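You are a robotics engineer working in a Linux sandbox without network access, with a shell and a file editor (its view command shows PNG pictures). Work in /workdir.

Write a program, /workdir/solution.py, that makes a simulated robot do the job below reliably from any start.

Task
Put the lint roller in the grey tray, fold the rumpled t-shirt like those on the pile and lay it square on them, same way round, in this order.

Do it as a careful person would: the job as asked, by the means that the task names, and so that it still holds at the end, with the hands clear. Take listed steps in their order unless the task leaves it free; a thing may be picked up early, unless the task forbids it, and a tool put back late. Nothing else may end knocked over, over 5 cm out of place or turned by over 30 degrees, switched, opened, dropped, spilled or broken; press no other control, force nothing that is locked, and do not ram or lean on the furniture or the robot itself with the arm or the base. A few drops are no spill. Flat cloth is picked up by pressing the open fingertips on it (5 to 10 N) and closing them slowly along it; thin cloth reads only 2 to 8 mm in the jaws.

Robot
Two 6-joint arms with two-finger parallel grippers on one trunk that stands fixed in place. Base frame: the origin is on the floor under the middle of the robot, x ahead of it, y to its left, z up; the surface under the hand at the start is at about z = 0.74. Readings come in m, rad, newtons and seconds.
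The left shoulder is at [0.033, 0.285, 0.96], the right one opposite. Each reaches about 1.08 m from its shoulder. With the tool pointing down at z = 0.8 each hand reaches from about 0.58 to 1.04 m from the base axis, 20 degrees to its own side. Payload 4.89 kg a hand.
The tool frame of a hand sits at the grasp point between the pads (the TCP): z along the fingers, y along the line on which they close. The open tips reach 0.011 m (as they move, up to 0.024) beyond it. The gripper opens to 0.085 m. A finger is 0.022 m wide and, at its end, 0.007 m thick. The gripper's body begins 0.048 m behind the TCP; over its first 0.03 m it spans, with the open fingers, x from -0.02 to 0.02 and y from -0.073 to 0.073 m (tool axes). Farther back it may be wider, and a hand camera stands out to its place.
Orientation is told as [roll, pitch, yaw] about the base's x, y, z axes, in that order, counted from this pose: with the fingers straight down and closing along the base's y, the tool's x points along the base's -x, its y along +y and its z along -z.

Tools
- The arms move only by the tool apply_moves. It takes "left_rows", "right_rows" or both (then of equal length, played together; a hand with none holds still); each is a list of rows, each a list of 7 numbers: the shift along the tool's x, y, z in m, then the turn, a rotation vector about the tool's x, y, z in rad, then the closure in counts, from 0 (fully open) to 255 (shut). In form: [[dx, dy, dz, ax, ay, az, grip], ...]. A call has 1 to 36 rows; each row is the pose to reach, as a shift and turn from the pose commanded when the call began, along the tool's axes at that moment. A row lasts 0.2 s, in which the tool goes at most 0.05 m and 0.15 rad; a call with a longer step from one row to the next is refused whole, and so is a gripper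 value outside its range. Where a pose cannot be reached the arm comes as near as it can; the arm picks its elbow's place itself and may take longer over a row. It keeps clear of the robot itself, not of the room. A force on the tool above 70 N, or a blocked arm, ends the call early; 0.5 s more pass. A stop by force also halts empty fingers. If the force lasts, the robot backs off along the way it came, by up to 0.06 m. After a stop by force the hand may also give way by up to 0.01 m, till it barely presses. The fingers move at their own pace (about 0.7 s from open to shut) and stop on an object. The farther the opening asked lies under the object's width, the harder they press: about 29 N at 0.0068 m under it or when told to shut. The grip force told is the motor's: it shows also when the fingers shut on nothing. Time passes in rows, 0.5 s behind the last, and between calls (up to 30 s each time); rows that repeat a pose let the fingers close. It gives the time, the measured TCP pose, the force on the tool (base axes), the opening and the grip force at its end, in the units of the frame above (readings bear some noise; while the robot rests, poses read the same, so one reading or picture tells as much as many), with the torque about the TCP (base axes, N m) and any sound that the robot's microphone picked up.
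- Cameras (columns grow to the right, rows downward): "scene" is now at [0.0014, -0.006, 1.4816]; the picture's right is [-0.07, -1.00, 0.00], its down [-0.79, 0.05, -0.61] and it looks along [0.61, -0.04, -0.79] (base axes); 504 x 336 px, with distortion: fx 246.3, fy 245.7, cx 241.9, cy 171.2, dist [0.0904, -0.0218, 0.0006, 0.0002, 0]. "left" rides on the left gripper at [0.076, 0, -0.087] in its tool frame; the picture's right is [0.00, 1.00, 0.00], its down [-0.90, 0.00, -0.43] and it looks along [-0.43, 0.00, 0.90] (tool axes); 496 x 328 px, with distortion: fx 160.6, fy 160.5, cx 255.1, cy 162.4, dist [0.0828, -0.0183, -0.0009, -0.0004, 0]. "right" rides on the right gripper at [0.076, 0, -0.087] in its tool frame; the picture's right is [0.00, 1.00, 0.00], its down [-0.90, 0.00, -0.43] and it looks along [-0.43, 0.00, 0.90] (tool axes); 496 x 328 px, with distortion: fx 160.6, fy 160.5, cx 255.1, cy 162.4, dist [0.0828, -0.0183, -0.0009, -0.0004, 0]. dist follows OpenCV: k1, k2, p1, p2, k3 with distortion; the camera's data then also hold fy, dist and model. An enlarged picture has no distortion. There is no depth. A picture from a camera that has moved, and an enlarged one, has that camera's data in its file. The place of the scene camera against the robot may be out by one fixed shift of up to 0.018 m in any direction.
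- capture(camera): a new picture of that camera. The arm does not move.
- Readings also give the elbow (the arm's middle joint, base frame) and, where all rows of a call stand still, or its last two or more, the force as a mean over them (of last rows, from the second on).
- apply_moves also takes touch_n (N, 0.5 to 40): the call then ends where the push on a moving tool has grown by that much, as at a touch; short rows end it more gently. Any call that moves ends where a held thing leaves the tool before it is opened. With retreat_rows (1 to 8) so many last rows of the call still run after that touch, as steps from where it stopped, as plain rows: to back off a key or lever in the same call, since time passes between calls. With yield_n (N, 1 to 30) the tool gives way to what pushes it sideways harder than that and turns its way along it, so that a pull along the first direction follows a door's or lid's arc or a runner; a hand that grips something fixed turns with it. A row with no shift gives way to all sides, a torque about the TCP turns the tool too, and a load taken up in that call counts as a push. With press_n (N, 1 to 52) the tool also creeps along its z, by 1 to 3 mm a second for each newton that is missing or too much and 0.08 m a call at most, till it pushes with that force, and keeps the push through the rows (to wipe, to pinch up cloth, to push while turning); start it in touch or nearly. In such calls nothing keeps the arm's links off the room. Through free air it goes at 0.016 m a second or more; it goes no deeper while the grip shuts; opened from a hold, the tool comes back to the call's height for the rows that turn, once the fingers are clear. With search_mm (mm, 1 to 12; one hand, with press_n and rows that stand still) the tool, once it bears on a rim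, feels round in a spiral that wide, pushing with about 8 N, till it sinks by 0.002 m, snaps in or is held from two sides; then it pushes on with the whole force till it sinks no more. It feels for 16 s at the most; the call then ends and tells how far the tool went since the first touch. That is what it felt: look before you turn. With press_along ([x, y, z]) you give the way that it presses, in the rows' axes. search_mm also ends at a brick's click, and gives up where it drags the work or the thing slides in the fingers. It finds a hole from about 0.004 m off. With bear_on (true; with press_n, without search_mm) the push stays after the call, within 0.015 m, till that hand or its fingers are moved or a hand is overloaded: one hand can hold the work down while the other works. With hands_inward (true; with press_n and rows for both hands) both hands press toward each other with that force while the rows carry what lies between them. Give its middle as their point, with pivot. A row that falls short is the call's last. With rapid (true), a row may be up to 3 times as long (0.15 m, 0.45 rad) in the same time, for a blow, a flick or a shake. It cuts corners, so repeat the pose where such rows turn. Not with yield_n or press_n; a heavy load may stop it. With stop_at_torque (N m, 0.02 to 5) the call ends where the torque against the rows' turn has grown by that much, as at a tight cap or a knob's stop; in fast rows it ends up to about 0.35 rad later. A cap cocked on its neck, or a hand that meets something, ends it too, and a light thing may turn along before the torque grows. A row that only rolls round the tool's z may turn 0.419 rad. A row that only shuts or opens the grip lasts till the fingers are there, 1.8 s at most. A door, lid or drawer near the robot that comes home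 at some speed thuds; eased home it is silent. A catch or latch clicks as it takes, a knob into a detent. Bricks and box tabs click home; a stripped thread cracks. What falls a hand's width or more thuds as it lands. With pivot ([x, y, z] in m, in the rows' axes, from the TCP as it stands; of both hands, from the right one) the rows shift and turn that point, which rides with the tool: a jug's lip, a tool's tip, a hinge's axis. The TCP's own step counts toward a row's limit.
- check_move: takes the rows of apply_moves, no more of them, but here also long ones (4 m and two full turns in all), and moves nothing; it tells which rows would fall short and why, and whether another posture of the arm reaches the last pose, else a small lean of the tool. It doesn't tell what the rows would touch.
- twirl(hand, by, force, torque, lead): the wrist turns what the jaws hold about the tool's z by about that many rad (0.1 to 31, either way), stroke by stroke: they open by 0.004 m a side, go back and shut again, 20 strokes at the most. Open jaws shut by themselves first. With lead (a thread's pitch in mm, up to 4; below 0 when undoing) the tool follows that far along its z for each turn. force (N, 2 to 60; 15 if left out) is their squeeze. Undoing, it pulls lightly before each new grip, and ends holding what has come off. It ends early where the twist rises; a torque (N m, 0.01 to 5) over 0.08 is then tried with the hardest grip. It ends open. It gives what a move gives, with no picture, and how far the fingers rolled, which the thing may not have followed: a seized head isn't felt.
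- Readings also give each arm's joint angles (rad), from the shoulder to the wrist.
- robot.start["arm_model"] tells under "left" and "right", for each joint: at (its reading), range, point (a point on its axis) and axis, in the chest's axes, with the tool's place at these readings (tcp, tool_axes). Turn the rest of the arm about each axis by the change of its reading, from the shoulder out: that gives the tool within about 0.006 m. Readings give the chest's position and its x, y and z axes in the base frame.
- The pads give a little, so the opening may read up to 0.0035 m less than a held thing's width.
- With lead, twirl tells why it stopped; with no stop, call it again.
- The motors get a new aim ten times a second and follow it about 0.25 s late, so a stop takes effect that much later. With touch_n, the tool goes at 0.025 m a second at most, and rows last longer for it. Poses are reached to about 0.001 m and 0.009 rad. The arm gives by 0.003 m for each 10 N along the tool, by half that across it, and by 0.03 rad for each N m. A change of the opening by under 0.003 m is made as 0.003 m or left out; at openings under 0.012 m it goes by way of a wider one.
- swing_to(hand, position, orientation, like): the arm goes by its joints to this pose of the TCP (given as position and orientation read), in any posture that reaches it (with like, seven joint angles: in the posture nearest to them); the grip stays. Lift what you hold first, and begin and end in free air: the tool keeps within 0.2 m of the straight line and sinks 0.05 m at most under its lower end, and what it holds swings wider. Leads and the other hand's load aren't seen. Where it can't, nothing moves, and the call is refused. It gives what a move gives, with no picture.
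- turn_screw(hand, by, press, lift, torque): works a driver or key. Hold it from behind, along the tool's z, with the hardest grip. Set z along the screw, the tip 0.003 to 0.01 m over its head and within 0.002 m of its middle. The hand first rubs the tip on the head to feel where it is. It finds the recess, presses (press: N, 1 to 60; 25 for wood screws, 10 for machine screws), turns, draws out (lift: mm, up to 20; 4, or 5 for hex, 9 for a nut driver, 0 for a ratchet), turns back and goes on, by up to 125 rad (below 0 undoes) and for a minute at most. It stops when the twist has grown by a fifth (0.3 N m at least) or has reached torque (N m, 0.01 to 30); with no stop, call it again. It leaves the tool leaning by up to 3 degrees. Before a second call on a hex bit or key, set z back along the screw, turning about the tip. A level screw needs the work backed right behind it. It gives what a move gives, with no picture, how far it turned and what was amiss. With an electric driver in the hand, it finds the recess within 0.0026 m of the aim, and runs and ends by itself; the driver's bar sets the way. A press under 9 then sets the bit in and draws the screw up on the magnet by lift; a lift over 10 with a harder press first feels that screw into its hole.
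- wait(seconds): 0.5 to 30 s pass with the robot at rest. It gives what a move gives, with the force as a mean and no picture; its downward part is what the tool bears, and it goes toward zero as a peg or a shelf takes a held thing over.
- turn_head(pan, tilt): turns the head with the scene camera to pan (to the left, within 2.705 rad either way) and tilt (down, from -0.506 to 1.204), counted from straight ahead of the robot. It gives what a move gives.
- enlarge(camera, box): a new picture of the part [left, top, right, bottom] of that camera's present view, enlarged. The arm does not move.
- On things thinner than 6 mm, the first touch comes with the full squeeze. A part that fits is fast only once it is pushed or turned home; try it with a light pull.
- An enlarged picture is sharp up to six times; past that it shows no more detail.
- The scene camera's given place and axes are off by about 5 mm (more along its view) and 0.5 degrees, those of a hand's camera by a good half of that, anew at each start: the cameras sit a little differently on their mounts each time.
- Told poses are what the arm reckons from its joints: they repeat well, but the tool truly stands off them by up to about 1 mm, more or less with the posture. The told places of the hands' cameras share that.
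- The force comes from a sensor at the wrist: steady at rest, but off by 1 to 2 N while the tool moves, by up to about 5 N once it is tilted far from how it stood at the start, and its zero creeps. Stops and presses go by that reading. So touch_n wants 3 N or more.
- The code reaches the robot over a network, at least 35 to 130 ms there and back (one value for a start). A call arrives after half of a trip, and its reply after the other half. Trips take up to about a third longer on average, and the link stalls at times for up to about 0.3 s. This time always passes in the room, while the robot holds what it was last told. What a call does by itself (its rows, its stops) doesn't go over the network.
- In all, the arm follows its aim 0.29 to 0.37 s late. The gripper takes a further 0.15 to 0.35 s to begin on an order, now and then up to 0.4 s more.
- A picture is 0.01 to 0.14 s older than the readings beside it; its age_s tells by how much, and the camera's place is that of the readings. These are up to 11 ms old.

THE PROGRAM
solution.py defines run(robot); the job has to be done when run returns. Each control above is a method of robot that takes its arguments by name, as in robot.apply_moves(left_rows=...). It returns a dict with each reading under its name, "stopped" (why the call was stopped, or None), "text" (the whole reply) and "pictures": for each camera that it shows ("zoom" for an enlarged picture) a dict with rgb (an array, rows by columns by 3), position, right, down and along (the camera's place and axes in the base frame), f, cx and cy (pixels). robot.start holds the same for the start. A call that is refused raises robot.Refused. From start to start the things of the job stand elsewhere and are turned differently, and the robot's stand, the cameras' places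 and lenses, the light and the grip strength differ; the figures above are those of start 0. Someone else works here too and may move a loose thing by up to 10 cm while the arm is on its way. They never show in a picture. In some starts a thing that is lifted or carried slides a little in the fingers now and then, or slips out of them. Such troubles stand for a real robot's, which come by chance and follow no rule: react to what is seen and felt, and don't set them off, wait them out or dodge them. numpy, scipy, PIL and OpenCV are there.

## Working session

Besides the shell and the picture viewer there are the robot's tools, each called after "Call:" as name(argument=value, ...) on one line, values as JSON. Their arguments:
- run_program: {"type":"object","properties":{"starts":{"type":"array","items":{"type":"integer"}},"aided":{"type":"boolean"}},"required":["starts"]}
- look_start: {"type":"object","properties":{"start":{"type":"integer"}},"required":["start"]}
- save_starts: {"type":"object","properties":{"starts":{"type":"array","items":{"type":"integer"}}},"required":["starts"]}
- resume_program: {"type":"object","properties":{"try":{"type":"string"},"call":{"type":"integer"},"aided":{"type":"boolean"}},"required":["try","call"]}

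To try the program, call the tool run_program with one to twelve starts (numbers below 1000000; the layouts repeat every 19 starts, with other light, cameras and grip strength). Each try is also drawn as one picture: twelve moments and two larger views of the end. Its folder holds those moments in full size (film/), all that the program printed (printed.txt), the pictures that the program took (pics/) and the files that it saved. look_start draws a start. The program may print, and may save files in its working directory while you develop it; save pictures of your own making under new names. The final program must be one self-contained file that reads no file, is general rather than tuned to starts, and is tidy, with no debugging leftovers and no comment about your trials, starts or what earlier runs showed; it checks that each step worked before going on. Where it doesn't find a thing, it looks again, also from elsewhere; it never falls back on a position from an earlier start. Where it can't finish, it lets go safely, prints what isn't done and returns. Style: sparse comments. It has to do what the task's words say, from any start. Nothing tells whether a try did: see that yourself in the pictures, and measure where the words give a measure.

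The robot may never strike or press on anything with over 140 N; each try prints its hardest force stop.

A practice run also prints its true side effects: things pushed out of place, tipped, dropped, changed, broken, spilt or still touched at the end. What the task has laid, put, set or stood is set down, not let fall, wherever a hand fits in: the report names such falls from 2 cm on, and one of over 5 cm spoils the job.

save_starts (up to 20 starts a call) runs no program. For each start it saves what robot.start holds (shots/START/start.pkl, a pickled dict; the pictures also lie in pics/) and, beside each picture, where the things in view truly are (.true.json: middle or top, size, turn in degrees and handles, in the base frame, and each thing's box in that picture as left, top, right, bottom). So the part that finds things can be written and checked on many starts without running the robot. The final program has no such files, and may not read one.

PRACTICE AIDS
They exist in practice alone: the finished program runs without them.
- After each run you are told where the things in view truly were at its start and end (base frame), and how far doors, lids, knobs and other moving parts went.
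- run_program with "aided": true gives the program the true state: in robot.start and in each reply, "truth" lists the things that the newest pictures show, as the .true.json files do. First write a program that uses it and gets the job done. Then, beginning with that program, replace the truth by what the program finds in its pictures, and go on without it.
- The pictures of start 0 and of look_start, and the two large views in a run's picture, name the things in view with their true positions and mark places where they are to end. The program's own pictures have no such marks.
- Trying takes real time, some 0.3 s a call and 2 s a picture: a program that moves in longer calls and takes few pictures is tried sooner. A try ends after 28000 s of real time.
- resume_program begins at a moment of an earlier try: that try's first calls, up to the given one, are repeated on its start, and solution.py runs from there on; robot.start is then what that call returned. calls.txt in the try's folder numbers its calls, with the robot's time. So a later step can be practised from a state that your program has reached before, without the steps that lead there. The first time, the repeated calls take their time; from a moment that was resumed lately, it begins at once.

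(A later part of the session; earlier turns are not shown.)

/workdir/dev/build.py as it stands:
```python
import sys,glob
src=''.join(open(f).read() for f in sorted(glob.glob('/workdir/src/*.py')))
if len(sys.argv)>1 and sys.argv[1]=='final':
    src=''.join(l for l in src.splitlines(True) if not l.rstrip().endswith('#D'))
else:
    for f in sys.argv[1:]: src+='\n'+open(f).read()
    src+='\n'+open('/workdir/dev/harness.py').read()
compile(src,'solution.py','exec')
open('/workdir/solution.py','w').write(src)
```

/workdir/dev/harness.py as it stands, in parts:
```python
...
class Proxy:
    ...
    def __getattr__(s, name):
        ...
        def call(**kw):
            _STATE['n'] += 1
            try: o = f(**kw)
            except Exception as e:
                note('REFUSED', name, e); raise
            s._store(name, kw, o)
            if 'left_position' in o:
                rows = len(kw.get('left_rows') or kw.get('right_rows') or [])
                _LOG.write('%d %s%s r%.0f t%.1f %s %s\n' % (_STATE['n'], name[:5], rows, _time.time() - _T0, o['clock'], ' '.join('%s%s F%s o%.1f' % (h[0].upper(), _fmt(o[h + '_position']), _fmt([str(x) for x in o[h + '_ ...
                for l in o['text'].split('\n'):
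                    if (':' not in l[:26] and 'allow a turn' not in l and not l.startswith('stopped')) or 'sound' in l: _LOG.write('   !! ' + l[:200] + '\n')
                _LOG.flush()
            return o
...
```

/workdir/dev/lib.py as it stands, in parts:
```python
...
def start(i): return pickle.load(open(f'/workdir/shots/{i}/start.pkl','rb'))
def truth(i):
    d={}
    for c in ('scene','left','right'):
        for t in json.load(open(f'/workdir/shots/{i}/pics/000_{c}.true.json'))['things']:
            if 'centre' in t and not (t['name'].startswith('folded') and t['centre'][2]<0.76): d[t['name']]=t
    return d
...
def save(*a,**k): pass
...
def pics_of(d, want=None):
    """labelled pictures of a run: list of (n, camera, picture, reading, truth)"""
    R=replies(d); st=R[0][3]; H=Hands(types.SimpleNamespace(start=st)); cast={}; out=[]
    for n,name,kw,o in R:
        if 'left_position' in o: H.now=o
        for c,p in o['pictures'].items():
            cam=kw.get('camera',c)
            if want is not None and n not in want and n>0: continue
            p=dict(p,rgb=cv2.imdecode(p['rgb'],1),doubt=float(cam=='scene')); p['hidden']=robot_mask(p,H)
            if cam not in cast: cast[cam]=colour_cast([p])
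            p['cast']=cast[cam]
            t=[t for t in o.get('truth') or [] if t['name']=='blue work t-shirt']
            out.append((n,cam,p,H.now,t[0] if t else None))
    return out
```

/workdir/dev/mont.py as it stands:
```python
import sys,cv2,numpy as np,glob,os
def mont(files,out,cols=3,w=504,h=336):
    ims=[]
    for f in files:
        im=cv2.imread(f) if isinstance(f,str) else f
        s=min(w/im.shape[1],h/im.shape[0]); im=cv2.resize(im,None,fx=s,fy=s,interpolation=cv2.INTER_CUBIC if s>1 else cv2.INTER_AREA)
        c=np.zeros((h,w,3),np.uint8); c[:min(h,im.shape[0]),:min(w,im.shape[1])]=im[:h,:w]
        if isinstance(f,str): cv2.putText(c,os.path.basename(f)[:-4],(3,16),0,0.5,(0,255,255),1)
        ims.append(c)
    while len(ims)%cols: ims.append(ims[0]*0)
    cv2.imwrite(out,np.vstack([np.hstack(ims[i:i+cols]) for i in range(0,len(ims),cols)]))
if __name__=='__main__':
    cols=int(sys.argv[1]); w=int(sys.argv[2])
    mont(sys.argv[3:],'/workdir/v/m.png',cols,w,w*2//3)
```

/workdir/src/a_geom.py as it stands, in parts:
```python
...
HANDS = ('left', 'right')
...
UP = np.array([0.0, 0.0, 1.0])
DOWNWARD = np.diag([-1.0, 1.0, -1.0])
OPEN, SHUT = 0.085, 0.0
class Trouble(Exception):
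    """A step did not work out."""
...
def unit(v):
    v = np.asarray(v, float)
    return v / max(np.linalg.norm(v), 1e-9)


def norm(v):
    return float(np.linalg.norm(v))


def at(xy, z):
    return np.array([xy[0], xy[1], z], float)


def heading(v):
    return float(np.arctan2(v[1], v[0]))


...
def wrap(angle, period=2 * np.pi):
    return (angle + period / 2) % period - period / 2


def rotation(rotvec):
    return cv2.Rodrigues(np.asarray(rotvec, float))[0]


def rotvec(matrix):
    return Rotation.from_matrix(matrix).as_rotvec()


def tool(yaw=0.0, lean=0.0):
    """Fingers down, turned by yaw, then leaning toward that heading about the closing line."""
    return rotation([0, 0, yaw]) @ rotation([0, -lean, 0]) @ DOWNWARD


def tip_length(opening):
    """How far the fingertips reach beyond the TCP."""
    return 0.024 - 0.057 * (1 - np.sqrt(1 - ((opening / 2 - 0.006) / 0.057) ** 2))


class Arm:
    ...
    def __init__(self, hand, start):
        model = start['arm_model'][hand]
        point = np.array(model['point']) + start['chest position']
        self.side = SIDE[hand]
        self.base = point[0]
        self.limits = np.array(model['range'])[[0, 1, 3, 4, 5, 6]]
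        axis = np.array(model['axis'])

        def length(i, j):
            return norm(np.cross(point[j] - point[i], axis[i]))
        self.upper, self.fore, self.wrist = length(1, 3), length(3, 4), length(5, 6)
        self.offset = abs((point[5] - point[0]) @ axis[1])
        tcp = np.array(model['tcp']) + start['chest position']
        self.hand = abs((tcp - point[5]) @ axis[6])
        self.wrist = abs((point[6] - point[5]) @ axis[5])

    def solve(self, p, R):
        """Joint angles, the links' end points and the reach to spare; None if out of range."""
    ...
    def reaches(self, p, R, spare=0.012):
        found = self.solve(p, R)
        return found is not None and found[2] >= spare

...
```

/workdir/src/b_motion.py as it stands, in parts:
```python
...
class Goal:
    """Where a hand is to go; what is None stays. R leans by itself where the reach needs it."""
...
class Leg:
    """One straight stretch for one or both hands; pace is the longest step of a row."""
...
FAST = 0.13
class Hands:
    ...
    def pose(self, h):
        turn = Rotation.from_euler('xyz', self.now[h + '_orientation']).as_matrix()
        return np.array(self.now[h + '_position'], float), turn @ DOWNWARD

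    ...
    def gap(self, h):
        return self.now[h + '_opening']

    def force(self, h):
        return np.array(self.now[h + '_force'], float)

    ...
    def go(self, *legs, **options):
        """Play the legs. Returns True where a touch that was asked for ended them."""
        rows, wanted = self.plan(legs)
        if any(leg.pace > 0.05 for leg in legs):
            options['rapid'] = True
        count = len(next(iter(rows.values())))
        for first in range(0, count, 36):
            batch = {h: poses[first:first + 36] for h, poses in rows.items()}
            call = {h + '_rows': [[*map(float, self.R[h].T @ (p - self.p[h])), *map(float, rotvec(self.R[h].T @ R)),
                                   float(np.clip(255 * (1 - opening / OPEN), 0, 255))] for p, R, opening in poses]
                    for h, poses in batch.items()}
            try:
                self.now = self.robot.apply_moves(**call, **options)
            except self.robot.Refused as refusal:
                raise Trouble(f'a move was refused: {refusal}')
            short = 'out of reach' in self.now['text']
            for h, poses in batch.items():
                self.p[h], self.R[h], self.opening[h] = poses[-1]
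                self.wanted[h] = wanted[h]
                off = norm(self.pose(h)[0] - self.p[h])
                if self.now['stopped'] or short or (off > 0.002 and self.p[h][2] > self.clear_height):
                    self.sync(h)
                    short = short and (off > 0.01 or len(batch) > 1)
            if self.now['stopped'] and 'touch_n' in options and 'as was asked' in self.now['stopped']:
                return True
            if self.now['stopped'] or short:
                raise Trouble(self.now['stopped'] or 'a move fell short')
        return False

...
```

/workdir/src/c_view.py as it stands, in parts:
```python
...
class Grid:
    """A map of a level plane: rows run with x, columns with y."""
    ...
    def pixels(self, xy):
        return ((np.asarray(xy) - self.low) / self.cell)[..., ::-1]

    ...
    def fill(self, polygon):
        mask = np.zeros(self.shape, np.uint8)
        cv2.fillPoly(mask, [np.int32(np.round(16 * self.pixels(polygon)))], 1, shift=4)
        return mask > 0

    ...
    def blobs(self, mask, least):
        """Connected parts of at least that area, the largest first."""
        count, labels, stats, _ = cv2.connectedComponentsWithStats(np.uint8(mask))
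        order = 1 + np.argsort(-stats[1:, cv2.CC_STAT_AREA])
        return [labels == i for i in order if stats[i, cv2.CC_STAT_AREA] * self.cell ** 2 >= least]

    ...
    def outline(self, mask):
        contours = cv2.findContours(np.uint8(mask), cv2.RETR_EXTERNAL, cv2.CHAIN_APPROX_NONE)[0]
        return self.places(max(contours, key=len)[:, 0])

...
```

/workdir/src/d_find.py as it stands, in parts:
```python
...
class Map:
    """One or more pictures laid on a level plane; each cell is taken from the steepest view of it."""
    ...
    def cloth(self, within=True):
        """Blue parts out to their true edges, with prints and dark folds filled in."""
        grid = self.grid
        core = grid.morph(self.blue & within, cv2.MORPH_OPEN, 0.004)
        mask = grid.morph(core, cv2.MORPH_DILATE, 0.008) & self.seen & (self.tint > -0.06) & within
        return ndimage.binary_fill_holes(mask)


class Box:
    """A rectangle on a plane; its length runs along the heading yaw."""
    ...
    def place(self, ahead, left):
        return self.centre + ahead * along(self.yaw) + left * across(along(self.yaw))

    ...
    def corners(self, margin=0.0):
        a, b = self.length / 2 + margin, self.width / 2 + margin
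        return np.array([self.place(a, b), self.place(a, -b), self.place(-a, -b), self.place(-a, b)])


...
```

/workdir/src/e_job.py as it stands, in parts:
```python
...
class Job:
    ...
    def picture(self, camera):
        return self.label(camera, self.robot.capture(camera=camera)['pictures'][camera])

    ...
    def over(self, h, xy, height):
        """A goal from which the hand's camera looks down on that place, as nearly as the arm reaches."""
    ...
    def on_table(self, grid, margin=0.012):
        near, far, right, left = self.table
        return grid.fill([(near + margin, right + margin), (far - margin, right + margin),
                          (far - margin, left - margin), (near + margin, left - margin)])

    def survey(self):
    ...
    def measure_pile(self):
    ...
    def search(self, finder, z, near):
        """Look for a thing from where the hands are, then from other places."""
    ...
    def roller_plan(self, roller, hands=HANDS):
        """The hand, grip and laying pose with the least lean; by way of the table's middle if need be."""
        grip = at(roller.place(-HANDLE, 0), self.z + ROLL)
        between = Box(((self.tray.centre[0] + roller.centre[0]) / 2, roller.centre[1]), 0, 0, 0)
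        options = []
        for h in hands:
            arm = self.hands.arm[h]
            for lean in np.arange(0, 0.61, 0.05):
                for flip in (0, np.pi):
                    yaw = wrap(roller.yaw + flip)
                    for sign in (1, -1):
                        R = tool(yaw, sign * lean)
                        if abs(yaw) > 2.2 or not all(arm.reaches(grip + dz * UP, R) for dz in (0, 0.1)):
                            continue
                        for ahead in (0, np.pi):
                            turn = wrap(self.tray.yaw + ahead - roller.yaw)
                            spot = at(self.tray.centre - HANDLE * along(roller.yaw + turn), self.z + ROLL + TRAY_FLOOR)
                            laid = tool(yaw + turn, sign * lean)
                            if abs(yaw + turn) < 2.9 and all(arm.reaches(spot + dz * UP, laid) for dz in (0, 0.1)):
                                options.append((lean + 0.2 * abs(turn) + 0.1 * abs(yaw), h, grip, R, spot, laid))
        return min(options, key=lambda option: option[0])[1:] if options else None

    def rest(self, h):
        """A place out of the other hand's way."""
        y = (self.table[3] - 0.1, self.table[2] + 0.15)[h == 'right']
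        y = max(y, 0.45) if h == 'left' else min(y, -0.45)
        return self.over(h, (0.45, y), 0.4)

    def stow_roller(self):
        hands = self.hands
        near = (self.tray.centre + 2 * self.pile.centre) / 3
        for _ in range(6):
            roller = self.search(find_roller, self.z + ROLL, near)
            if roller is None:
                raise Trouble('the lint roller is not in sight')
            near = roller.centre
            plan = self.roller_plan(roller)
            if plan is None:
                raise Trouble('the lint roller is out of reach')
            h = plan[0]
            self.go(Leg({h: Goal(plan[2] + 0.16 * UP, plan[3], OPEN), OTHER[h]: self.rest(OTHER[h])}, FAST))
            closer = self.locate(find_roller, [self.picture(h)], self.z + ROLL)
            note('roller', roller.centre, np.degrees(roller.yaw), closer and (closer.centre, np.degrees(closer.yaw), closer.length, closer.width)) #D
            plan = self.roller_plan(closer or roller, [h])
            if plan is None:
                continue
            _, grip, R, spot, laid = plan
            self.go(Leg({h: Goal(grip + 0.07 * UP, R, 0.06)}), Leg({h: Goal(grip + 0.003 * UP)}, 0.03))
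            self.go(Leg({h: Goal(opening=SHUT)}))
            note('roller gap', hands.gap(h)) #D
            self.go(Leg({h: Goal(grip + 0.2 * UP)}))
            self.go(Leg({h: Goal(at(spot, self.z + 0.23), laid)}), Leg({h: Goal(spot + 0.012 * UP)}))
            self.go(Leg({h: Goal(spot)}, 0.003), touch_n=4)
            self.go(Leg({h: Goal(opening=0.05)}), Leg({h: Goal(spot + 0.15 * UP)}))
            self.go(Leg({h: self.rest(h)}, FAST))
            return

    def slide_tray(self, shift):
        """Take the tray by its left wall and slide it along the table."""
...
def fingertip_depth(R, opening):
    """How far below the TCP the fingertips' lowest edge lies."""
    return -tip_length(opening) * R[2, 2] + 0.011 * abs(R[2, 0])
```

```bash
cd /workdir && python3 - <<'E'
import re
s=open('src/e_job.py').read()
s=s.replace("Goal(plan[2] + 0.16 * UP, plan[3], OPEN)","Goal(plan[1] + 0.16 * UP, plan[2], OPEN)")
s=s.replace("        between = Box(((self.tray.centre[0] + roller.centre[0]) / 2, roller.centre[1]), 0, 0, 0)\n","")
s=s.replace('"""The hand, grip and laying pose with the least lean; by way of the table\'s middle if need be."""','"""The hand, grip and laying pose with the least lean."""')
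open('src/e_job.py','w').write(s)
s=open('src/a_geom.py').read()
s=s.replace("self.upper, self.fore, self.wrist = length(1, 3), length(3, 4), length(5, 6)","self.upper, self.fore = length(1, 3), length(3, 4)")
open('src/a_geom.py','w').write(s)
E
cat > dev/t5.py <<'E'
exec(open('/workdir/dev/lib.py').read())
for i in range(19):
    st=start(i); T=truth(i); job=Job(types.SimpleNamespace(start=st))
    tr=T['grey tray']; job.tray=Box(tr['centre'][:2],.3,.12,0)
    r=T['lint roller']; c=np.array(r['centre'][:2]); hd=np.array(r['handles'][0][:2])
    plan=job.roller_plan(Box(c,.217,.05,heading(c-hd)))
    p=T['folded blue t-shirt']; pile=Box(p['centre'][:2],.35,.28,np.radians(p['yaw']+90))
    aL,aR=job.hands.arm['left'],job.hands.arm['right']
    cs=pile.corners()
    print(i,'near %.2f'%(tr['centre'][0]-.215),'roller',c,plan and plan[0], plan and np.round(np.degrees(np.arccos(-plan[2][2,2]))), 'pile',p['centre'][:2],p['yaw']+90,'L NL %.2f FL %.2f'%(norm(cs[3]-aL.base[:2]),norm(cs[0]-aL.base[:2])),'R',np.round([norm(q-aR.base[:2]) for q in cs],2))
E
python3 dev/t5.py
```

```text
0 near 0.32 roller [ 0.689 -0.331] right 0.0 pile [0.617, -0.577] -2.0 L NL 0.93 FL 1.13 R [0.74 0.79 0.48 0.39]Traceback (most recent call last):
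  File "/workdir/dev/t5.py", line 7, in <module>
    p=T['folded blue t-shirt']; pile=Box(p['centre'][:2],.35,.28,np.radians(p['yaw']+90))
      ~^^^^^^^^^^^^^^^^^^^^^^^
KeyError: 'folded blue t-shirt'
```

```bash
cd /workdir && python3 - <<'E'
import json,glob
for i in (1,2):
  for f in glob.glob(f'shots/{i}/pics/*.true.json'):
    print(i,f,[(t['name'],t.get('centre')) for t in json.load(open(f))['things']])
E
```

```text
1 shots/1/pics/000_scene.true.json [('lint roller', [0.811, -0.42, 0.766]), ('grey tray', None), ('blue work t-shirt', [0.728, -0.142, 0.781]), ('grey tray', [0.785, 0.15, 0.755])]
1 shots/1/pics/000_right.true.json [('lint roller', [0.811, -0.42, 0.766]), ('grey tray', None), ('blue work t-shirt', [0.728, -0.142, 0.781]), ('grey tray', [0.785, 0.15, 0.755])]
1 shots/1/pics/000_left.true.json [('lint roller', [0.811, -0.42, 0.766]), ('grey tray', None), ('blue work t-shirt', [0.728, -0.142, 0.781]), ('grey tray', [0.785, 0.15, 0.755])]
2 shots/2/pics/000_scene.true.json [('lint roller', [0.65, 0.101, 0.766]), ('grey tray', None), ('blue work t-shirt', [0.643, 0.406, 0.781]), ('folded blue t-shirt', [0.672, -0.168, 0.769]), ('folded blue t-shirt', [0.689, -0.162, 0.749]), ('grey tray', [0.635, 0.7, 0.755])]
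2 shots/2/pics/000_right.true.json [('lint roller', [0.65, 0.101, 0.766]), ('grey tray', None), ('blue work t-shirt', [0.643, 0.406, 0.781]), ('folded blue t-shirt', [0.672, -0.168, 0.769]), ('folded blue t-shirt', [0.689, -0.162, 0.749]), ('grey tray', [0.635, 0.7, 0.755])]
2 shots/2/pics/000_left.true.json [('lint roller', [0.65, 0.101, 0.766]), ('grey tray', None), ('blue work t-shirt', [0.643, 0.406, 0.781]), ('folded blue t-shirt', [0.672, -0.168, 0.769]), ('folded blue t-shirt', [0.689, -0.162, 0.749]), ('grey tray', [0.635, 0.7, 0.755])]
```

```bash
cd /workdir && sed -i "s/    p=T\['folded blue t-shirt'\]; /    p=T.get('folded blue t-shirt') or {'centre':[0,0,0],'yaw':-90}; /" dev/t5.py && python3 dev/t5.py
```

```text
0 near 0.32 roller [ 0.689 -0.331] right 0.0 pile [0.617, -0.577] -2.0 L NL 0.93 FL 1.13 R [0.74 0.79 0.48 0.39]
1 near 0.57 roller [ 0.811 -0.42 ] right 0.0 pile [0, 0] 0 L NL 0.37 FL 0.30 R [0.57 0.3  0.37 0.61]
2 near 0.42 roller [0.65  0.101] left 0.0 pile [0.672, -0.168] 2.0 L NL 0.63 FL 0.90 R [0.88 0.8  0.45 0.58]
3 near 0.37 roller [ 0.685 -0.221] left 0.0 pile [0.652, -0.481] -5.0 L NL 0.86 FL 1.10 R [0.78 0.78 0.45 0.44]
4 near 0.32 roller [ 0.682 -0.288] right 0.0 pile [0.551, -0.543] 6.0 L NL 0.89 FL 1.04 R [0.65 0.72 0.43 0.3 ]
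5 near 0.42 roller [ 0.789 -0.33 ] right 0.0 pile [0, 0] 0 L NL 0.37 FL 0.30 R [0.57 0.3  0.37 0.61]
6 near 0.22 roller [ 0.5   -0.269] left 0.0 pile [0, 0] 0 L NL 0.37 FL 0.30 R [0.57 0.3  0.37 0.61]
7 near 0.37 roller [ 0.594 -0.213] left 0.0 pile [0.679, -0.485] 10.0 L NL 0.90 FL 1.06 R [0.77 0.83 0.53 0.42]
8 near 0.27 roller [ 0.515 -0.277] left 0.0 pile [0, 0] 0 L NL 0.37 FL 0.30 R [0.57 0.3  0.37 0.61]
9 near 0.37 roller [0.542 0.239] left 0.0 pile [0.645, -0.085] 2.0 L NL 0.55 FL 0.84 R [0.9  0.79 0.46 0.62]
10 near 0.32 roller [ 0.508 -0.277] left 0.0 pile [0, 0] 0 L NL 0.37 FL 0.30 R [0.57 0.3  0.37 0.61]
11 near 0.42 roller [ 0.591 -0.345] right 0.0 pile [0, 0] 0 L NL 0.37 FL 0.30 R [0.57 0.3  0.37 0.61]
12 near 0.37 roller [ 0.744 -0.318] right 0.0 pile [0.656, -0.59] 2.0 L NL 0.97 FL 1.15 R [0.77 0.83 0.53 0.42]
13 near 0.42 roller [ 0.552 -0.358] left 0.0 pile [0, 0] 0 L NL 0.37 FL 0.30 R [0.57 0.3  0.37 0.61]
14 near 0.47 roller [ 0.844 -0.266] right 0.0 pile [0.699, -0.605] 2.0 L NL 1.00 FL 1.19 R [0.81 0.88 0.57 0.46]
15 near 0.47 roller [ 0.696 -0.122] left 0.0 pile [0, 0] 0 L NL 0.37 FL 0.30 R [0.57 0.3  0.37 0.61]
16 near 0.32 roller [ 0.529 -0.252] left 0.0 pile [0, 0] 0 L NL 0.37 FL 0.30 R [0.57 0.3  0.37 0.61]
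17 near 0.37 roller [ 0.594 -0.272] left 0.0 pile [0.606, -0.546] -1.0 L NL 0.90 FL 1.10 R [0.72 0.77 0.45 0.37]
18 near 0.42 roller [ 0.679 -0.255] left 17.0 pile [0, 0] 0 L NL 0.37 FL 0.30 R [0.57 0.3  0.37 0.61]
```

```bash
cd /workdir && cat > dev/x.py <<'E'
import os, re
START = int(re.search(r'start(\d+)', os.getcwd()).group(1)) if 'start' in os.getcwd() else 0

def stance(job, h, xy, yaw, z):
    arm = job.hands.arm[h]
    radial = heading(np.asarray(xy) - arm.base[:2])
    yaw = radial if yaw is None else yaw
    for turn in np.linspace(0, wrap(radial - yaw, np.pi), 7):
        for lean in np.arange(0, 0.66, 0.05):
            R = tool(yaw + turn, lean * np.sign(np.cos(yaw + turn - radial)))
            p = at(xy - 0.008 * R[:2, 2], z + fingertip_depth(R, SHUT))
            if all(arm.reaches(p + dz * UP, R) for dz in (0, 0.06)):
                return p, R
    raise Trouble(f'the {h} hand cannot reach {np.round(xy, 2)}')

def pinch(job, grips, span=0.04, press=0.0, z=None, clear=0.1):
    H = job.hands
    z = job.z if z is None else z
    P = {h: stance(job, h, xy, yaw, z) for h, (xy, yaw) in grips.items()}
    rise = tip_length(SHUT) - tip_length(span)
    job.go(Leg({h: Goal(p + clear * UP, R, span) for h, (p, R) in P.items()}, FAST))
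    job.go(Leg({h: Goal(p + 0.015 * UP) for h, (p, R) in P.items()}),
           Leg({h: Goal(p - (rise + press) * UP) for h, (p, R) in P.items()}, 0.009))
    f0 = {h: H.force(h)[2] for h in P}
    job.go(Leg({h: Goal(p + (0.0005 - press) * UP, opening=SHUT) for h, (p, R) in P.items()}, rows=int(span / 0.008)),
           Leg({h: Goal(p + 0.002 * UP) for h, (p, R) in P.items()}, rows=3))
    note('pinch', {h: (grips[h][0], f0[h], H.force(h)[2], 1000 * H.gap(h)) for h in P})

def look(job, cams=HANDS, name='top'):
    pics = [job.picture(c) for c in cams]
    top = Map(job.grid, pics, job.z + 0.004)
    save(name, top.rgb)
    t = true_shirt()
    if t: note('truth', t['own_corners'], t['neck'], t['lies_open'], t['top_z'])
    return top

def stage1(job):
    job.survey()
    job.measure_pile()
    job.stow_roller()
    job.slide_tray(np.array([0, 0.165]))

def run(robot):
    job = Job(robot); H = job.hands
    stage1(job)
    near, far, right, left = job.table
    y0, y1 = job.pile.corners()[:, 1].max(), job.tray.centre[1] - 0.06
    ym = (y0 + y1) / 2
    note('gap', y0, y1, 'table', job.table)
    xm = np.clip(near + 0.25, 0.55, 0.75)
    job.go(Leg(left=job.over('left', (xm, ym), 0.4), right=job.rest('right'), pace=FAST))
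    top = look(job, ['left'], 'heap')
    t = true_shirt(); A = np.array(t['own_corners'][0][:2]); c = np.array(t['centre'][:2])
    pinch(job, {'left': (A + 0.018 * unit(c - A), None)}, clear=0.17)
    job.go(Leg(left=Goal(at(A, 0.9))), Leg(left=Goal((xm, ym - 0.1, 1.64), tool()), pace=0.08), Leg(left=Goal(), rows=3))
    note('gap', H.gap('left'), H.force('left'))
    job.picture('scene'); t = true_shirt(); note('hang', H.pose('left')[0], t['own_corners'], t['neck'])
    job.go(Leg(left=Goal((xm, ym - 0.12, 1.55))), Leg(left=Goal((xm, ym + 0.33, 1.15)), right=job.over('right', (xm, ym - 0.15), 0.33)))
    top = look(job, ['right'], 'tail')
    grid = job.grid
    free = job.on_table(grid) & ~grid.fill(job.pile.corners(0.02))
    mask = grid.blobs(top.cloth(free), 0.005)[0]
    o = grid.outline(mask); hand = H.pose('left')[0][:2]
    o = o[o[:, 1] < hand[1]]
    tip = o[np.argmax(np.linalg.norm(o - hand, axis=1))]
    inner = grid.xy[mask]; inner = inner[np.linalg.norm(inner - tip, axis=1) < 0.06].mean(0)
    S = tip + 0.02 * unit(inner - tip)
    pinch(job, {'right': (S, None)})
    xs = max(near + 0.02, 0.38)
    job.go(Leg(right=Goal(at(S, 0.9))), Leg(left=Goal((xs, ym + 0.34, 1.3), tool()), right=Goal((xs, ym - 0.34, 1.3), tool())))
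    idle = H.force('left') - H.force('right')
    for d in np.arange(0.72, 0.92, 0.02):
        job.go(Leg(left=Goal((xs, ym + d / 2, 1.3)), right=Goal((xs, ym - d / 2, 1.3))))
        f = (H.force('left') - H.force('right') - idle) / 2
        note('stretch', d, f, 1000 * H.gap('left'), 1000 * H.gap('right'))
        if f[1] < -2.5: break
    d -= 0.02
    job.picture('scene'); t = true_shirt(); note('hang2', t['own_corners'], t['neck'])
    xe = min(far - 0.15, 0.97)
    job.go(Leg(left=Goal((xs, ym + d / 2, 1.2)), right=Goal((xs, ym - d / 2, 1.2))),
           Leg(left=Goal((xe - 0.1, ym + d / 2, 0.87)), right=Goal((xe - 0.1, ym - d / 2, 0.87))),
           Leg(left=Goal((xe, ym + d / 2, 0.8)), right=Goal((xe, ym - d / 2, 0.83))))
    job.go(Leg(left=Goal(opening=0.04), right=Goal(opening=0.04)))
    job.go(Leg(left=job.over('left', (xe - 0.25, ym + 0.22), 0.42), right=job.over('right', (xe - 0.25, ym - 0.22), 0.42), pace=FAST))
    look(job, HANDS, 'diag')
    t = true_shirt(); A, B = (np.array(q[:2]) for q in t['own_corners'][:2]); c = np.array(t['centre'][:2])
    pinch(job, {'left': (B + 0.02 * unit(c - B), None)})
    SB = max((np.array(q[:2]) for q in t['own_corners'][2:]), key=lambda q: norm(q - A))
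    SA = min((np.array(q[:2]) for q in t['own_corners'][2:]), key=lambda q: norm(q - A))
    pinch(job, {'right': (SB + 0.02 * unit(c - SB), None)}, z=job.pile_z if SB[1] < y0 else job.z)
    job.go(Leg(left=Goal(at(H.p['left'], 0.95)), right=Goal(at(H.p['right'], 0.95))),
           Leg(left=Goal((xs, ym + 0.22, 1.5), tool()), right=Goal((xs, ym - 0.22, 1.5), tool())))
    idle = H.force('left') - H.force('right')
    for d in np.arange(0.46, 0.72, 0.02):
        job.go(Leg(left=Goal((xs, ym + d / 2, 1.5)), right=Goal((xs, ym - d / 2, 1.5))))
        f = (H.force('left') - H.force('right') - idle) / 2
        note('stretch', d, f, 1000 * H.gap('left'), 1000 * H.gap('right'))
        if f[1] < -2.5: break
    d -= 0.02
    job.picture('scene'); t = true_shirt(); note('hang3', t['own_corners'], t['neck'])
    xe = min(far - 0.12, 1.0)
    job.go(Leg(left=Goal((xs - 0.05, ym + d / 2, 1.42)), right=Goal((xs - 0.05, ym - d / 2, 1.42))),
           Leg(left=Goal((xe - 0.2, ym + d / 2, 0.85)), right=Goal((xe - 0.2, ym - d / 2, 0.85))),
           Leg(left=Goal((xe - 0.09, ym + d / 2, 0.77)), right=Goal((xe, ym - d / 2, 0.77))))
    job.go(Leg(left=Goal(opening=0.04), right=Goal(opening=0.04)))
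    job.go(Leg(left=job.over('left', (xe - 0.3, ym + 0.2), 0.42), right=job.over('right', (xe - 0.3, ym - 0.2), 0.42), pace=FAST))
    look(job, HANDS, 'flat')
    job.picture('scene')
E
cat > dev/fake.py <<'E'
"""Kinematic dry run: catches crashes and reach trouble; pictures are redrawn from a flat top view of a saved run."""
exec(open('/workdir/dev/lib.py').read())
class Refused(Exception): pass
class Fake:
    Refused=Refused
    def __init__(s, st, scene):
        s.start=st; s.H=Hands(types.SimpleNamespace(start=st)); s.clock=0; s.scene=scene
        s.p=dict(s.H.p); s.R=dict(s.H.R); s.o={h:OPEN for h in HANDS}; s.calls=0
    def reply(s,**k):
        o={'clock':s.clock,'stopped':None,'text':'','pictures':{}}
        for h in HANDS:
            o[h+'_position']=list(s.p[h]); o[h+'_orientation']=list(Rotation.from_matrix(s.R[h]@DOWNWARD.T).as_euler('xyz')); o[h+'_force']=[0,0,0]; o[h+'_opening']=max(s.o[h],0.004)
        o.update(k); return o
    def apply_moves(s,rapid=False,touch_n=None,**kw):
        s.calls+=1; k={}
        for h in HANDS:
            rows=kw.get(h+'_rows')
            if rows is None: continue
            assert 1<=len(rows)<=36
            p0,R0=s.p[h],s.R[h]; lp,lR=p0,R0
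            for r in rows:
                p=p0+R0@r[:3]; R=R0@rotation(r[3:6]); m=3 if rapid else 1
                if norm(p-lp)>0.05*m+1e-6 or norm(rotvec(lR.T@R))>0.15*m+1e-6: raise Refused('long step')
                if s.H.arm[h].solve(p,R) is None: print('   UNREACHABLE row',h,np.round(p,3))
                lp,lR=p,R
                if touch_n and p[2]<(0.764 if h=='left' else 0.802): k={'stopped':'as was asked'}; break
            s.p[h],s.R[h],s.o[h]=lp,lR,OPEN*(1-r[6]/255); n=len(rows)
        s.clock+=0.5+0.2*n
        return s.reply(**k)
    def cam(s,c):
        pic=dict(s.start['pictures'][c])
        if c!='scene':
            p,R=s.p[c],s.R[c]; pic.update(position=p+R@[0.076,0,-0.087],right=R@[0,1,0],down=R@unit([-.9,0,-.43]),along=R@unit([-.43,0,.9]))
        return pic
    def draw(s,pic,shape):
        v,u=np.indices(shape); d=((u-pic['cx'])/pic['f'])[...,None]*pic['right']+((v-pic['cy'])/pic['f'])[...,None]*pic['down']+np.array(pic['along'])
        t=(0.75-pic['position'][2])/np.minimum(d[...,2],-1e-3); xy=np.array(pic['position'][:2])+t[...,None]*d[...,:2]
        grid,rgb=s.scene(s)
        return dict(pic,dist=None,fy=pic['f'],rgb=cv2.remap(rgb,np.float32(grid.pixels(xy)),None,cv2.INTER_LINEAR,borderValue=(90,90,90)))
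    def capture(s,camera):
        pic=s.cam(camera); return s.reply(pictures={camera:s.draw(pic,pic['rgb'].shape[:2])})
    def enlarge(s,camera,box):
        pic=s.cam(camera); k=500/max(box[2]-box[0],box[3]-box[1]); pic.update(f=pic['f']*k,cx=(pic['cx']-box[0])*k,cy=(pic['cy']-box[1])*k)
        return s.reply(pictures={'zoom':s.draw(pic,(int(k*(box[3]-box[1])),int(k*(box[2]-box[0]))))})
    def turn_head(s,**k): return s.reply()
    def wait(s,seconds): s.clock+=seconds; return s.reply()
E
cat > dev/t6.py <<'E'
exec(open('/workdir/dev/fake.py').read())
exec(open('/workdir/dev/x.py').read())
import traceback
for i,pc in ((0,(.617,-.577)),(1,(.852,-.692)),(6,(.456,-.548)),(9,(.645,-.085)),(14,(.699,-.605))):
    T=truth(i); tx,ty=T['grey tray']['centre'][:2]; g=Grid((0,-1.4),(1.6,1.4),0.003)
    r=T['lint roller']; c=np.array(r['centre'][:2]); rb=Box(c,.217,.05,heading(c-np.array(r['handles'][0][:2])))
    def scene(s):
        im=np.full(g.shape+(3,),90,np.uint8)
        im[g.fill(Box((tx+.16,ty-.4),.75,1.3,0).corners())]=(190,150,95)
        im[g.fill(Box((tx,ty),.3,.12,0).corners())]=(150,150,150)
        im[g.fill(Box(pc,.34,.28,0).corners())]=(60,80,110)
        im[g.fill(Box(T['blue work t-shirt']['centre'][:2],.2,.2,0.7).corners())]=(60,80,110)
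        if s.calls<12:
            im[g.fill(Box(rb.place(.055,0),.105,.05,rb.yaw).corners())]=(220,220,220); im[g.fill(Box(c,.217,.022,rb.yaw).corners())]=(220,220,220)
        return g,im
    def true_shirt():
        t=dict(T['blue work t-shirt'])
        if f.calls>33:
            xe=min(tx+.535-.15,.97); ym=(pc[1]+.14+ty+.1)/2
            t['own_corners']=[[xe,ym+.4,0],[xe-.42,ym+.15,0],[xe-.42,ym-.2,0],[xe,ym-.4,0]]
        return t
    f=Fake(start(i),scene); print('=====',i)
    _n=note; note=lambda *a: None if a[0] in('stretch','truth','pinch') else _n(*a)
    try: run(f)
    except Exception: traceback.print_exc(limit=-3)
    note=_n
    print('clock',f.clock,f.calls)
E
python3 dev/t6.py 2>&1 | cut -c1-170 | grep -v "^# hang\|felt"
```

```text
Traceback (most recent call last):
  File "<string>", line 55, in run
  File "/workdir/src/b_motion.py", line 84, in go
    rows, wanted = self.plan(legs)
                   ~~~~~~~~~^^^^^^
  File "/workdir/src/b_motion.py", line 69, in plan
    raise Trouble(f'the {h} hand cannot reach {np.round(p, 2)}')
Trouble: the left hand cannot reach [ 0.75 -0.25  1.64]
Traceback (most recent call last):
  File "<string>", line 102, in run
  File "/workdir/src/b_motion.py", line 84, in go
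    rows, wanted = self.plan(legs)
                   ~~~~~~~~~^^^^^^
  File "/workdir/src/b_motion.py", line 69, in plan
    raise Trouble(f'the {h} hand cannot reach {np.round(p, 2)}')
Trouble: the right hand cannot reach [1.   0.11 0.77]
Traceback (most recent call last):
  File "<string>", line 55, in run
  File "/workdir/src/b_motion.py", line 84, in go
    rows, wanted = self.plan(legs)
                   ~~~~~~~~~^^^^^^
  File "/workdir/src/b_motion.py", line 69, in plan
    raise Trouble(f'the {h} hand cannot reach {np.round(p, 2)}')
Trouble: the left hand cannot reach [ 0.73 -0.16  1.64]
===== 0
# pile [ 0.613 -0.577] 0.322 0.266 0.0 0.778 True
# roller [ 0.684 -0.338] -161.678 (array([ 0.68694346, -0.33230319]), np.float64(-161.20776879987733), np.float64(0.20768068157365585), 0.050624999999999996)
# roller gap 0.004
# tray [0.532 0.199] 0.288 0.117 0.0
# tray gap 0.004
# gap -0.444 0.304 table (np.float64(0.322), np.float64(1.108), np.float64(-0.8560000000000001), np.float64(0.45199999999999996))
# gap 0.004 [0. 0. 0.]
clock 98.90000000000005 65
===== 1
# pile [ 0.861 -0.691] 0.3 0.268 -0.231 0.778 False
# roller [ 0.81  -0.425] 6.678 (array([ 0.80513821, -0.42059171]), np.float64(7.214887821959404), np.float64(0.21097469025516147), 0.04995)
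# roller gap 0.004
# tray [0.784 0.15 ] 0.288 0.117 0.0
# tray gap 0.004
# gap -0.557 0.255 table (np.float64(0.5680000000000001), np.float64(1.3780000000000001), np.float64(-0.916), np.float64(0.4039999999999999))
clock 42.10000000000001 25
===== 6
# pile [ 0.453 -0.548] 0.326 0.268 -0.0 0.778 True
# roller [ 0.496 -0.277] 17.545 (array([ 0.49318785, -0.27159935]), np.float64(17.401617085819705), np.float64(0.2086763922804002), 0.0513)
# roller gap 0.004
# tray [0.433 0.301] 0.288 0.117 0.0
# tray gap 0.004
# gap -0.414 0.406 table (np.float64(0.23800000000000002), np.float64(0.976), np.float64(-0.754), np.float64(0.554))
# gap 0.004 [0. 0. 0.]
clock 97.30000000000005 65
===== 9
# pile [ 0.642 -0.085] 0.326 0.266 -0.0 0.778 True
# roller [0.543 0.231] -4.9 (array([0.53504589, 0.23948531]), np.float64(-5.401951879406068), np.float64(0.21019702546313518), 0.050624999999999996)
# roller gap 0.004
# tray [0.583 0.75 ] 0.288 0.117 0.0
# tray gap 0.004
# gap 0.048 0.855 table (np.float64(0.376), np.float64(1.1620000000000001), np.float64(-0.30400000000000005), np.float64(1.0040000000000002))
# gap 0.004 [0. 0. 0.]
clock 92.20000000000006 62
===== 14
# pile [ 0.695 -0.605] 0.326 0.268 0.0 0.778 True
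# roller [ 0.838 -0.276] -15.085 (array([ 0.8376539 , -0.26473885]), np.float64(-15.609103345039545), np.float64(0.20858472382670384), 0.0504)
# roller gap 0.004
# tray [0.682 0.25 ] 0.288 0.117 0.0
# tray gap 0.004
# gap -0.471 0.355 table (np.float64(0.484), np.float64(1.2520000000000002), np.float64(-0.802), np.float64(0.5))
clock 39.000000000000014 22
```

```bash
cd /workdir && python3 - <<'E'
s=open('dev/x.py').read()
s=s.replace("xm = np.clip(near + 0.25, 0.55, 0.75)","xm = max(near + 0.13, 0.55)")
s=s.replace("Goal((xm, ym - 0.1, 1.64), tool())","Goal((min(xm, 0.6), ym, 1.64), tool())")
s=s.replace("Leg(left=Goal((xm, ym - 0.12, 1.55))), Leg(left=Goal((xm, ym + 0.33, 1.15)), right=job.over('right', (xm, ym - 0.15), 0.33))","Leg(left=Goal((xm, ym - 0.05, 1.55))), Leg(left=Goal((xm, ym + 0.4, 1.15)), right=job.over('right', (xm, ym - 0.08), 0.33))")
s=s.replace("xe = min(far - 0.12, 1.0)","xe = min(far - 0.12, 1.0, 0.06 + np.sqrt(1.0 - (ym - d / 2 + 0.42) ** 2))")
open('dev/x.py','w').write(s)
E
python3 dev/t6.py 2>&1 | cut -c1-170 | grep -v "^# " ; python3 dev/build.py dev/x.py
```

```text
===== 0
clock 98.30000000000005 65
===== 1
clock 100.60000000000005 68
===== 6
clock 97.10000000000005 65
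===== 9
clock 99.30000000000005 65
===== 14
clock 97.50000000000006 65
```

Call:
run_program(starts=[0,1,3,4,6,7,9,12,14,18], aided=true)

```text
start 0: the program ran to its end; ended at 132 s after 67 calls; force stops 0; side effects: ww tray was pushed out of place; picture: runs/006_start0/film.png
truly, at the start (base frame, m): lint roller middle [0.689, -0.331, 0.766], turned -161.0 degrees; grey tray top [0.535, 0.2, 0.744], turned 0.0 degrees; blue work t-shirt middle [0.496, -0.105, 0.781], its own corners (two of the hem, then the upper outer ends) [[0.36, -0.061, 0.742], [0.496, -0.086, 0.741], [0.41, -0.182, 0.743], [0.426, -0.026, 0.741]], the middle of its top edge [0.636, -0.114, 0.749], 13% lying open; grey tray middle [0.535, 0.2, 0.755], turned 0.0 degrees; folded blue t-shirt middle [0.617, -0.577, 0.769], turned -92.0 degrees; folded blue t-shirt middle [0.634, -0.576, 0.749], turned -95.0 degrees
truly, at the end (base frame, m): lint roller middle [0.539, 0.358, 0.77], turned -180.0 degrees; grey tray top [0.535, 0.361, 0.744], turned 0.0 degrees; blue work t-shirt middle [0.708, -0.105, 0.745], its own corners (two of the hem, then the upper outer ends) [[0.532, 0.259, 0.757], [0.892, 0.178, 0.771], [0.976, -0.338, 0.761], [0.394, -0.187, 0.741]], the middle of its top edge [0.677, -0.4, 0.742], 88% lying open

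start 1: the program ran to its end; ended at 67 s after 42 calls; force stops 0; side effects: ww tee on the floor; ww tray was pushed out of place; picture: runs/006_start1/film.png
truly, at the start (base frame, m): lint roller middle [0.811, -0.42, 0.766], turned 7.0 degrees; grey tray top [0.785, 0.15, 0.744], turned 0.0 degrees; blue work t-shirt middle [0.728, -0.142, 0.781], its own corners (two of the hem, then the upper outer ends) [[0.601, -0.076, 0.742], [0.731, -0.124, 0.741], [0.63, -0.203, 0.743], [0.673, -0.052, 0.741]], the middle of its top edge [0.865, -0.174, 0.749], 13% lying open; grey tray middle [0.785, 0.15, 0.755], turned 0.0 degrees
truly, at the end (base frame, m): lint roller middle [0.759, 0.297, 0.77], turned -1.0 degrees; grey tray top [0.785, 0.306, 0.744], turned -1.0 degrees; blue work t-shirt middle [0.588, -0.139, 0.654], its own corners (two of the hem, then the upper outer ends) [[0.656, -0.153, 0.36], [0.582, -0.087, 0.742], [0.628, -0.251, 0.742], [0.609, -0.102, 0.485]], the middle of its top edge [0.617, -0.102, 0.746], 11% lying open

start 3: the program ran to its end; ended at 56 s after 33 calls; force stops 0; side effects: ww tray was pushed out of place; picture: runs/006_start3/film.png
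truly, at the start (base frame, m): lint roller middle [0.685, -0.221, 0.766], turned 8.0 degrees; grey tray top [0.585, 0.35, 0.744], turned 0.0 degrees; blue work t-shirt middle [0.539, 0.032, 0.781], its own corners (two of the hem, then the upper outer ends) [[0.415, 0.104, 0.742], [0.543, 0.05, 0.741], [0.439, -0.025, 0.743], [0.488, 0.124, 0.741]], the middle of its top edge [0.674, -0.006, 0.749], 13% lying open; grey tray middle [0.585, 0.35, 0.755], turned 0.0 degrees; folded blue t-shirt middle [0.652, -0.481, 0.769], turned -95.0 degrees
truly, at the end (base frame, m): lint roller middle [0.571, 0.505, 0.77], turned 1.0 degrees; grey tray top [0.585, 0.51, 0.744], turned 0.0 degrees; blue work t-shirt middle [0.493, 0.074, 0.773], its own corners (two of the hem, then the upper outer ends) [[0.342, 0.156, 0.668], [0.495, 0.1, 0.741], [0.434, -0.041, 0.744], [0.398, 0.169, 0.741]], the middle of its top edge [0.544, 0.068, 0.745], 17% lying open; folded blue t-shirt middle [0.652, -0.481, 0.769], turned -95.0 degrees; folded blue t-shirt middle [0.668, -0.484, 0.749], turned -98.0 degrees

start 4: the program ran to its end; ended at 127 s after 67 calls; force stops 0; side effects: ww tray was pushed out of place; picture: runs/006_start4/film.png
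truly, at the start (base frame, m): lint roller middle [0.682, -0.288, 0.766], turned -171.0 degrees; grey tray top [0.535, 0.3, 0.744], turned 0.0 degrees; blue work t-shirt middle [0.546, -0.004, 0.781], its own corners (two of the hem, then the upper outer ends) [[0.41, 0.042, 0.742], [0.546, 0.015, 0.741], [0.459, -0.08, 0.743], [0.477, 0.076, 0.741]], the middle of its top edge [0.686, -0.014, 0.749], 13% lying open; grey tray middle [0.535, 0.3, 0.755], turned 0.0 degrees; folded blue t-shirt middle [0.551, -0.543, 0.769], turned -84.0 degrees; folded blue t-shirt middle [0.566, -0.531, 0.749], turned -86.0 degrees
truly, at the end (base frame, m): lint roller middle [0.535, 0.465, 0.77], turned 178.0 degrees; grey tray top [0.535, 0.463, 0.744], turned 0.0 degrees; blue work t-shirt middle [0.711, -0.043, 0.747], its own corners (two of the hem, then the upper outer ends) [[0.506, 0.27, 0.77], [0.874, 0.279, 0.758], [1.005, -0.255, 0.75], [0.437, -0.155, 0.744]], the middle of its top edge [0.736, -0.306, 0.743], 79% lying open

start 6: the program ran to its end; ended at 126 s after 67 calls; force stops 0; side effects: ww tray was pushed out of place; picture: runs/006_start6/film.png
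truly, at the start (base frame, m): lint roller middle [0.5, -0.269, 0.766], turned 17.0 degrees; grey tray top [0.435, 0.3, 0.744], turned 0.0 degrees; blue work t-shirt middle [0.417, 0.005, 0.781], its own corners (two of the hem, then the upper outer ends) [[0.275, -0.008, 0.742], [0.41, 0.022, 0.741], [0.369, -0.099, 0.743], [0.322, 0.051, 0.741]], the middle of its top edge [0.549, 0.053, 0.749], 13% lying open; grey tray middle [0.435, 0.3, 0.755], turned 0.0 degrees
truly, at the end (base frame, m): lint roller middle [0.426, 0.446, 0.77], turned 1.0 degrees; grey tray top [0.435, 0.46, 0.744], turned 0.0 degrees; blue work t-shirt middle [0.608, -0.035, 0.751], its own corners (two of the hem, then the upper outer ends) [[0.496, 0.311, 0.742], [0.808, 0.269, 0.754], [0.762, -0.238, 0.772], [0.374, -0.118, 0.741]], the middle of its top edge [0.605, -0.266, 0.744], 66% lying open

start 7: the program ran to its end; ended at 20 s after 17 calls; force stops 0; side effects: none; picture: runs/006_start7/film.png
truly, at the start (base frame, m): lint roller middle [0.594, -0.213, 0.766], turned -22.0 degrees; grey tray top [0.585, 0.35, 0.744], turned 0.0 degrees; blue work t-shirt middle [0.568, 0.07, 0.781], its own corners (two of the hem, then the upper outer ends) [[0.441, 0.136, 0.742], [0.571, 0.088, 0.741], [0.47, 0.009, 0.743], [0.513, 0.16, 0.741]], the middle of its top edge [0.705, 0.038, 0.749], 13% lying open; grey tray middle [0.585, 0.35, 0.755], turned 0.0 degrees; folded blue t-shirt middle [0.679, -0.485, 0.769], turned -80.0 degrees; folded blue t-shirt middle [0.693, -0.469, 0.749], turned -83.0 degrees
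truly, at the end (base frame, m): lint roller middle [0.534, -0.198, 0.766], turned -30.0 degrees; blue work t-shirt middle [0.568, 0.07, 0.781], its own corners (two of the hem, then the upper outer ends) [[0.441, 0.136, 0.742], [0.571, 0.088, 0.741], [0.47, 0.009, 0.743], [0.513, 0.16, 0.741]], the middle of its top edge [0.705, 0.038, 0.749], 13% lying open; folded blue t-shirt middle [0.679, -0.485, 0.769], turned -80.0 degrees; folded blue t-shirt middle [0.693, -0.469, 0.749], turned -83.0 degrees

start 9: the program ran to its end; ended at 56 s after 36 calls; force stops 0; side effects: ww tray was pushed out of place; picture: runs/006_start9/film.png
truly, at the start (base frame, m): lint roller middle [0.542, 0.239, 0.766], turned -5.0 degrees; grey tray top [0.585, 0.75, 0.744], turned 0.0 degrees; blue work t-shirt middle [0.565, 0.439, 0.781], its own corners (two of the hem, then the upper outer ends) [[0.425, 0.468, 0.742], [0.563, 0.458, 0.741], [0.488, 0.353, 0.743], [0.488, 0.51, 0.741]], the middle of its top edge [0.705, 0.445, 0.749], 13% lying open; folded blue t-shirt middle [0.645, -0.085, 0.769], turned -88.0 degrees; folded blue t-shirt middle [0.662, -0.079, 0.749], turned -91.0 degrees; grey tray middle [0.585, 0.75, 0.755], turned 0.0 degrees
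truly, at the end (base frame, m): lint roller middle [0.64, 0.267, 0.766], turned 21.0 degrees; grey tray top [0.586, 0.908, 0.744], turned 0.0 degrees; blue work t-shirt middle [0.564, 0.439, 0.781], its own corners (two of the hem, then the upper outer ends) [[0.423, 0.471, 0.748], [0.563, 0.458, 0.741], [0.488, 0.353, 0.743], [0.488, 0.511, 0.741]], the middle of its top edge [0.705, 0.445, 0.749], 13% lying open

start 12: the program ran to its end; ended at 18 s after 17 calls; force stops 0; side effects: ww roller was dropped, not set down; lint roller was let fall 8 cm into its place; picture: runs/006_start12/film.png
truly, at the start (base frame, m): lint roller middle [0.744, -0.318, 0.766], turned -8.0 degrees; grey tray top [0.585, 0.25, 0.744], turned 0.0 degrees; blue work t-shirt middle [0.529, -0.064, 0.781], its own corners (two of the hem, then the upper outer ends) [[0.399, -0.004, 0.742], [0.532, -0.045, 0.741], [0.434, -0.13, 0.743], [0.47, 0.023, 0.741]], the middle of its top edge [0.667, -0.089, 0.749], 13% lying open; grey tray middle [0.585, 0.25, 0.755], turned 0.0 degrees; folded blue t-shirt middle [0.656, -0.59, 0.769], turned -88.0 degrees; folded blue t-shirt middle [0.673, -0.584, 0.749], turned -91.0 degrees
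truly, at the end (base frame, m): lint roller middle [0.609, -0.302, 0.765], turned -11.0 degrees; grey tray top [0.585, 0.25, 0.744], turned 0.0 degrees; blue work t-shirt middle [0.529, -0.064, 0.781], its own corners (two of the hem, then the upper outer ends) [[0.399, -0.004, 0.742], [0.532, -0.045, 0.741], [0.434, -0.13, 0.743], [0.47, 0.023, 0.741]], the middle of its top edge [0.667, -0.089, 0.749], 13% lying open; folded blue t-shirt middle [0.656, -0.59, 0.769], turned -88.0 degrees; folded blue t-shirt middle [0.673, -0.584, 0.749], turned -91.0 degrees

start 14: the program ran to its end; ended at 18 s after 17 calls; force stops 0; side effects: ww roller was dropped, not set down; lint roller was let fall 7 cm into its place; picture: runs/006_start14/film.png
truly, at the start (base frame, m): lint roller middle [0.844, -0.266, 0.766], turned -15.0 degrees; grey tray top [0.685, 0.25, 0.744], turned 0.0 degrees; blue work t-shirt middle [0.636, -0.054, 0.781], its own corners (two of the hem, then the upper outer ends) [[0.496, -0.023, 0.742], [0.634, -0.035, 0.741], [0.558, -0.139, 0.743], [0.559, 0.018, 0.741]], the middle of its top edge [0.776, -0.049, 0.749], 13% lying open; grey tray middle [0.685, 0.25, 0.755], turned 0.0 degrees; folded blue t-shirt middle [0.699, -0.605, 0.769], turned -88.0 degrees; folded blue t-shirt middle [0.716, -0.599, 0.749], turned -90.0 degrees
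truly, at the end (base frame, m): lint roller middle [0.808, -0.227, 0.766], turned -16.0 degrees; grey tray top [0.685, 0.25, 0.744], turned 0.0 degrees; blue work t-shirt middle [0.636, -0.054, 0.781], its own corners (two of the hem, then the upper outer ends) [[0.496, -0.023, 0.742], [0.634, -0.035, 0.741], [0.558, -0.139, 0.743], [0.559, 0.018, 0.741]], the middle of its top edge [0.776, -0.049, 0.749], 13% lying open; folded blue t-shirt middle [0.699, -0.605, 0.769], turned -88.0 degrees; folded blue t-shirt middle [0.716, -0.599, 0.749], turned -90.0 degrees

start 18: the program ran to its end; ended at 56 s after 33 calls; force stops 0; side effects: ww tray was pushed out of place; picture: runs/006_start18/film.png
truly, at the start (base frame, m): lint roller middle [0.679, -0.255, 0.766], turned -167.0 degrees; grey tray top [0.635, 0.3, 0.744], turned 0.0 degrees; blue work t-shirt middle [0.626, 0.009, 0.781], its own corners (two of the hem, then the upper outer ends) [[0.49, 0.053, 0.742], [0.626, 0.028, 0.741], [0.539, -0.068, 0.743], [0.556, 0.088, 0.741]], the middle of its top edge [0.766, 0.0, 0.749], 13% lying open; grey tray middle [0.635, 0.3, 0.755], turned 0.0 degrees
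truly, at the end (base frame, m): lint roller middle [0.645, 0.455, 0.77], turned 179.0 degrees; grey tray top [0.635, 0.457, 0.744], turned 0.0 degrees; blue work t-shirt middle [0.622, 0.011, 0.779], its own corners (two of the hem, then the upper outer ends) [[0.476, 0.067, 0.742], [0.625, 0.027, 0.741], [0.539, -0.068, 0.742], [0.548, 0.087, 0.741]], the middle of its top edge [0.766, 0.0, 0.75], 13% lying open; folded blue t-shirt middle [0.7, -0.541, 0.769], turned -84.0 degrees
```

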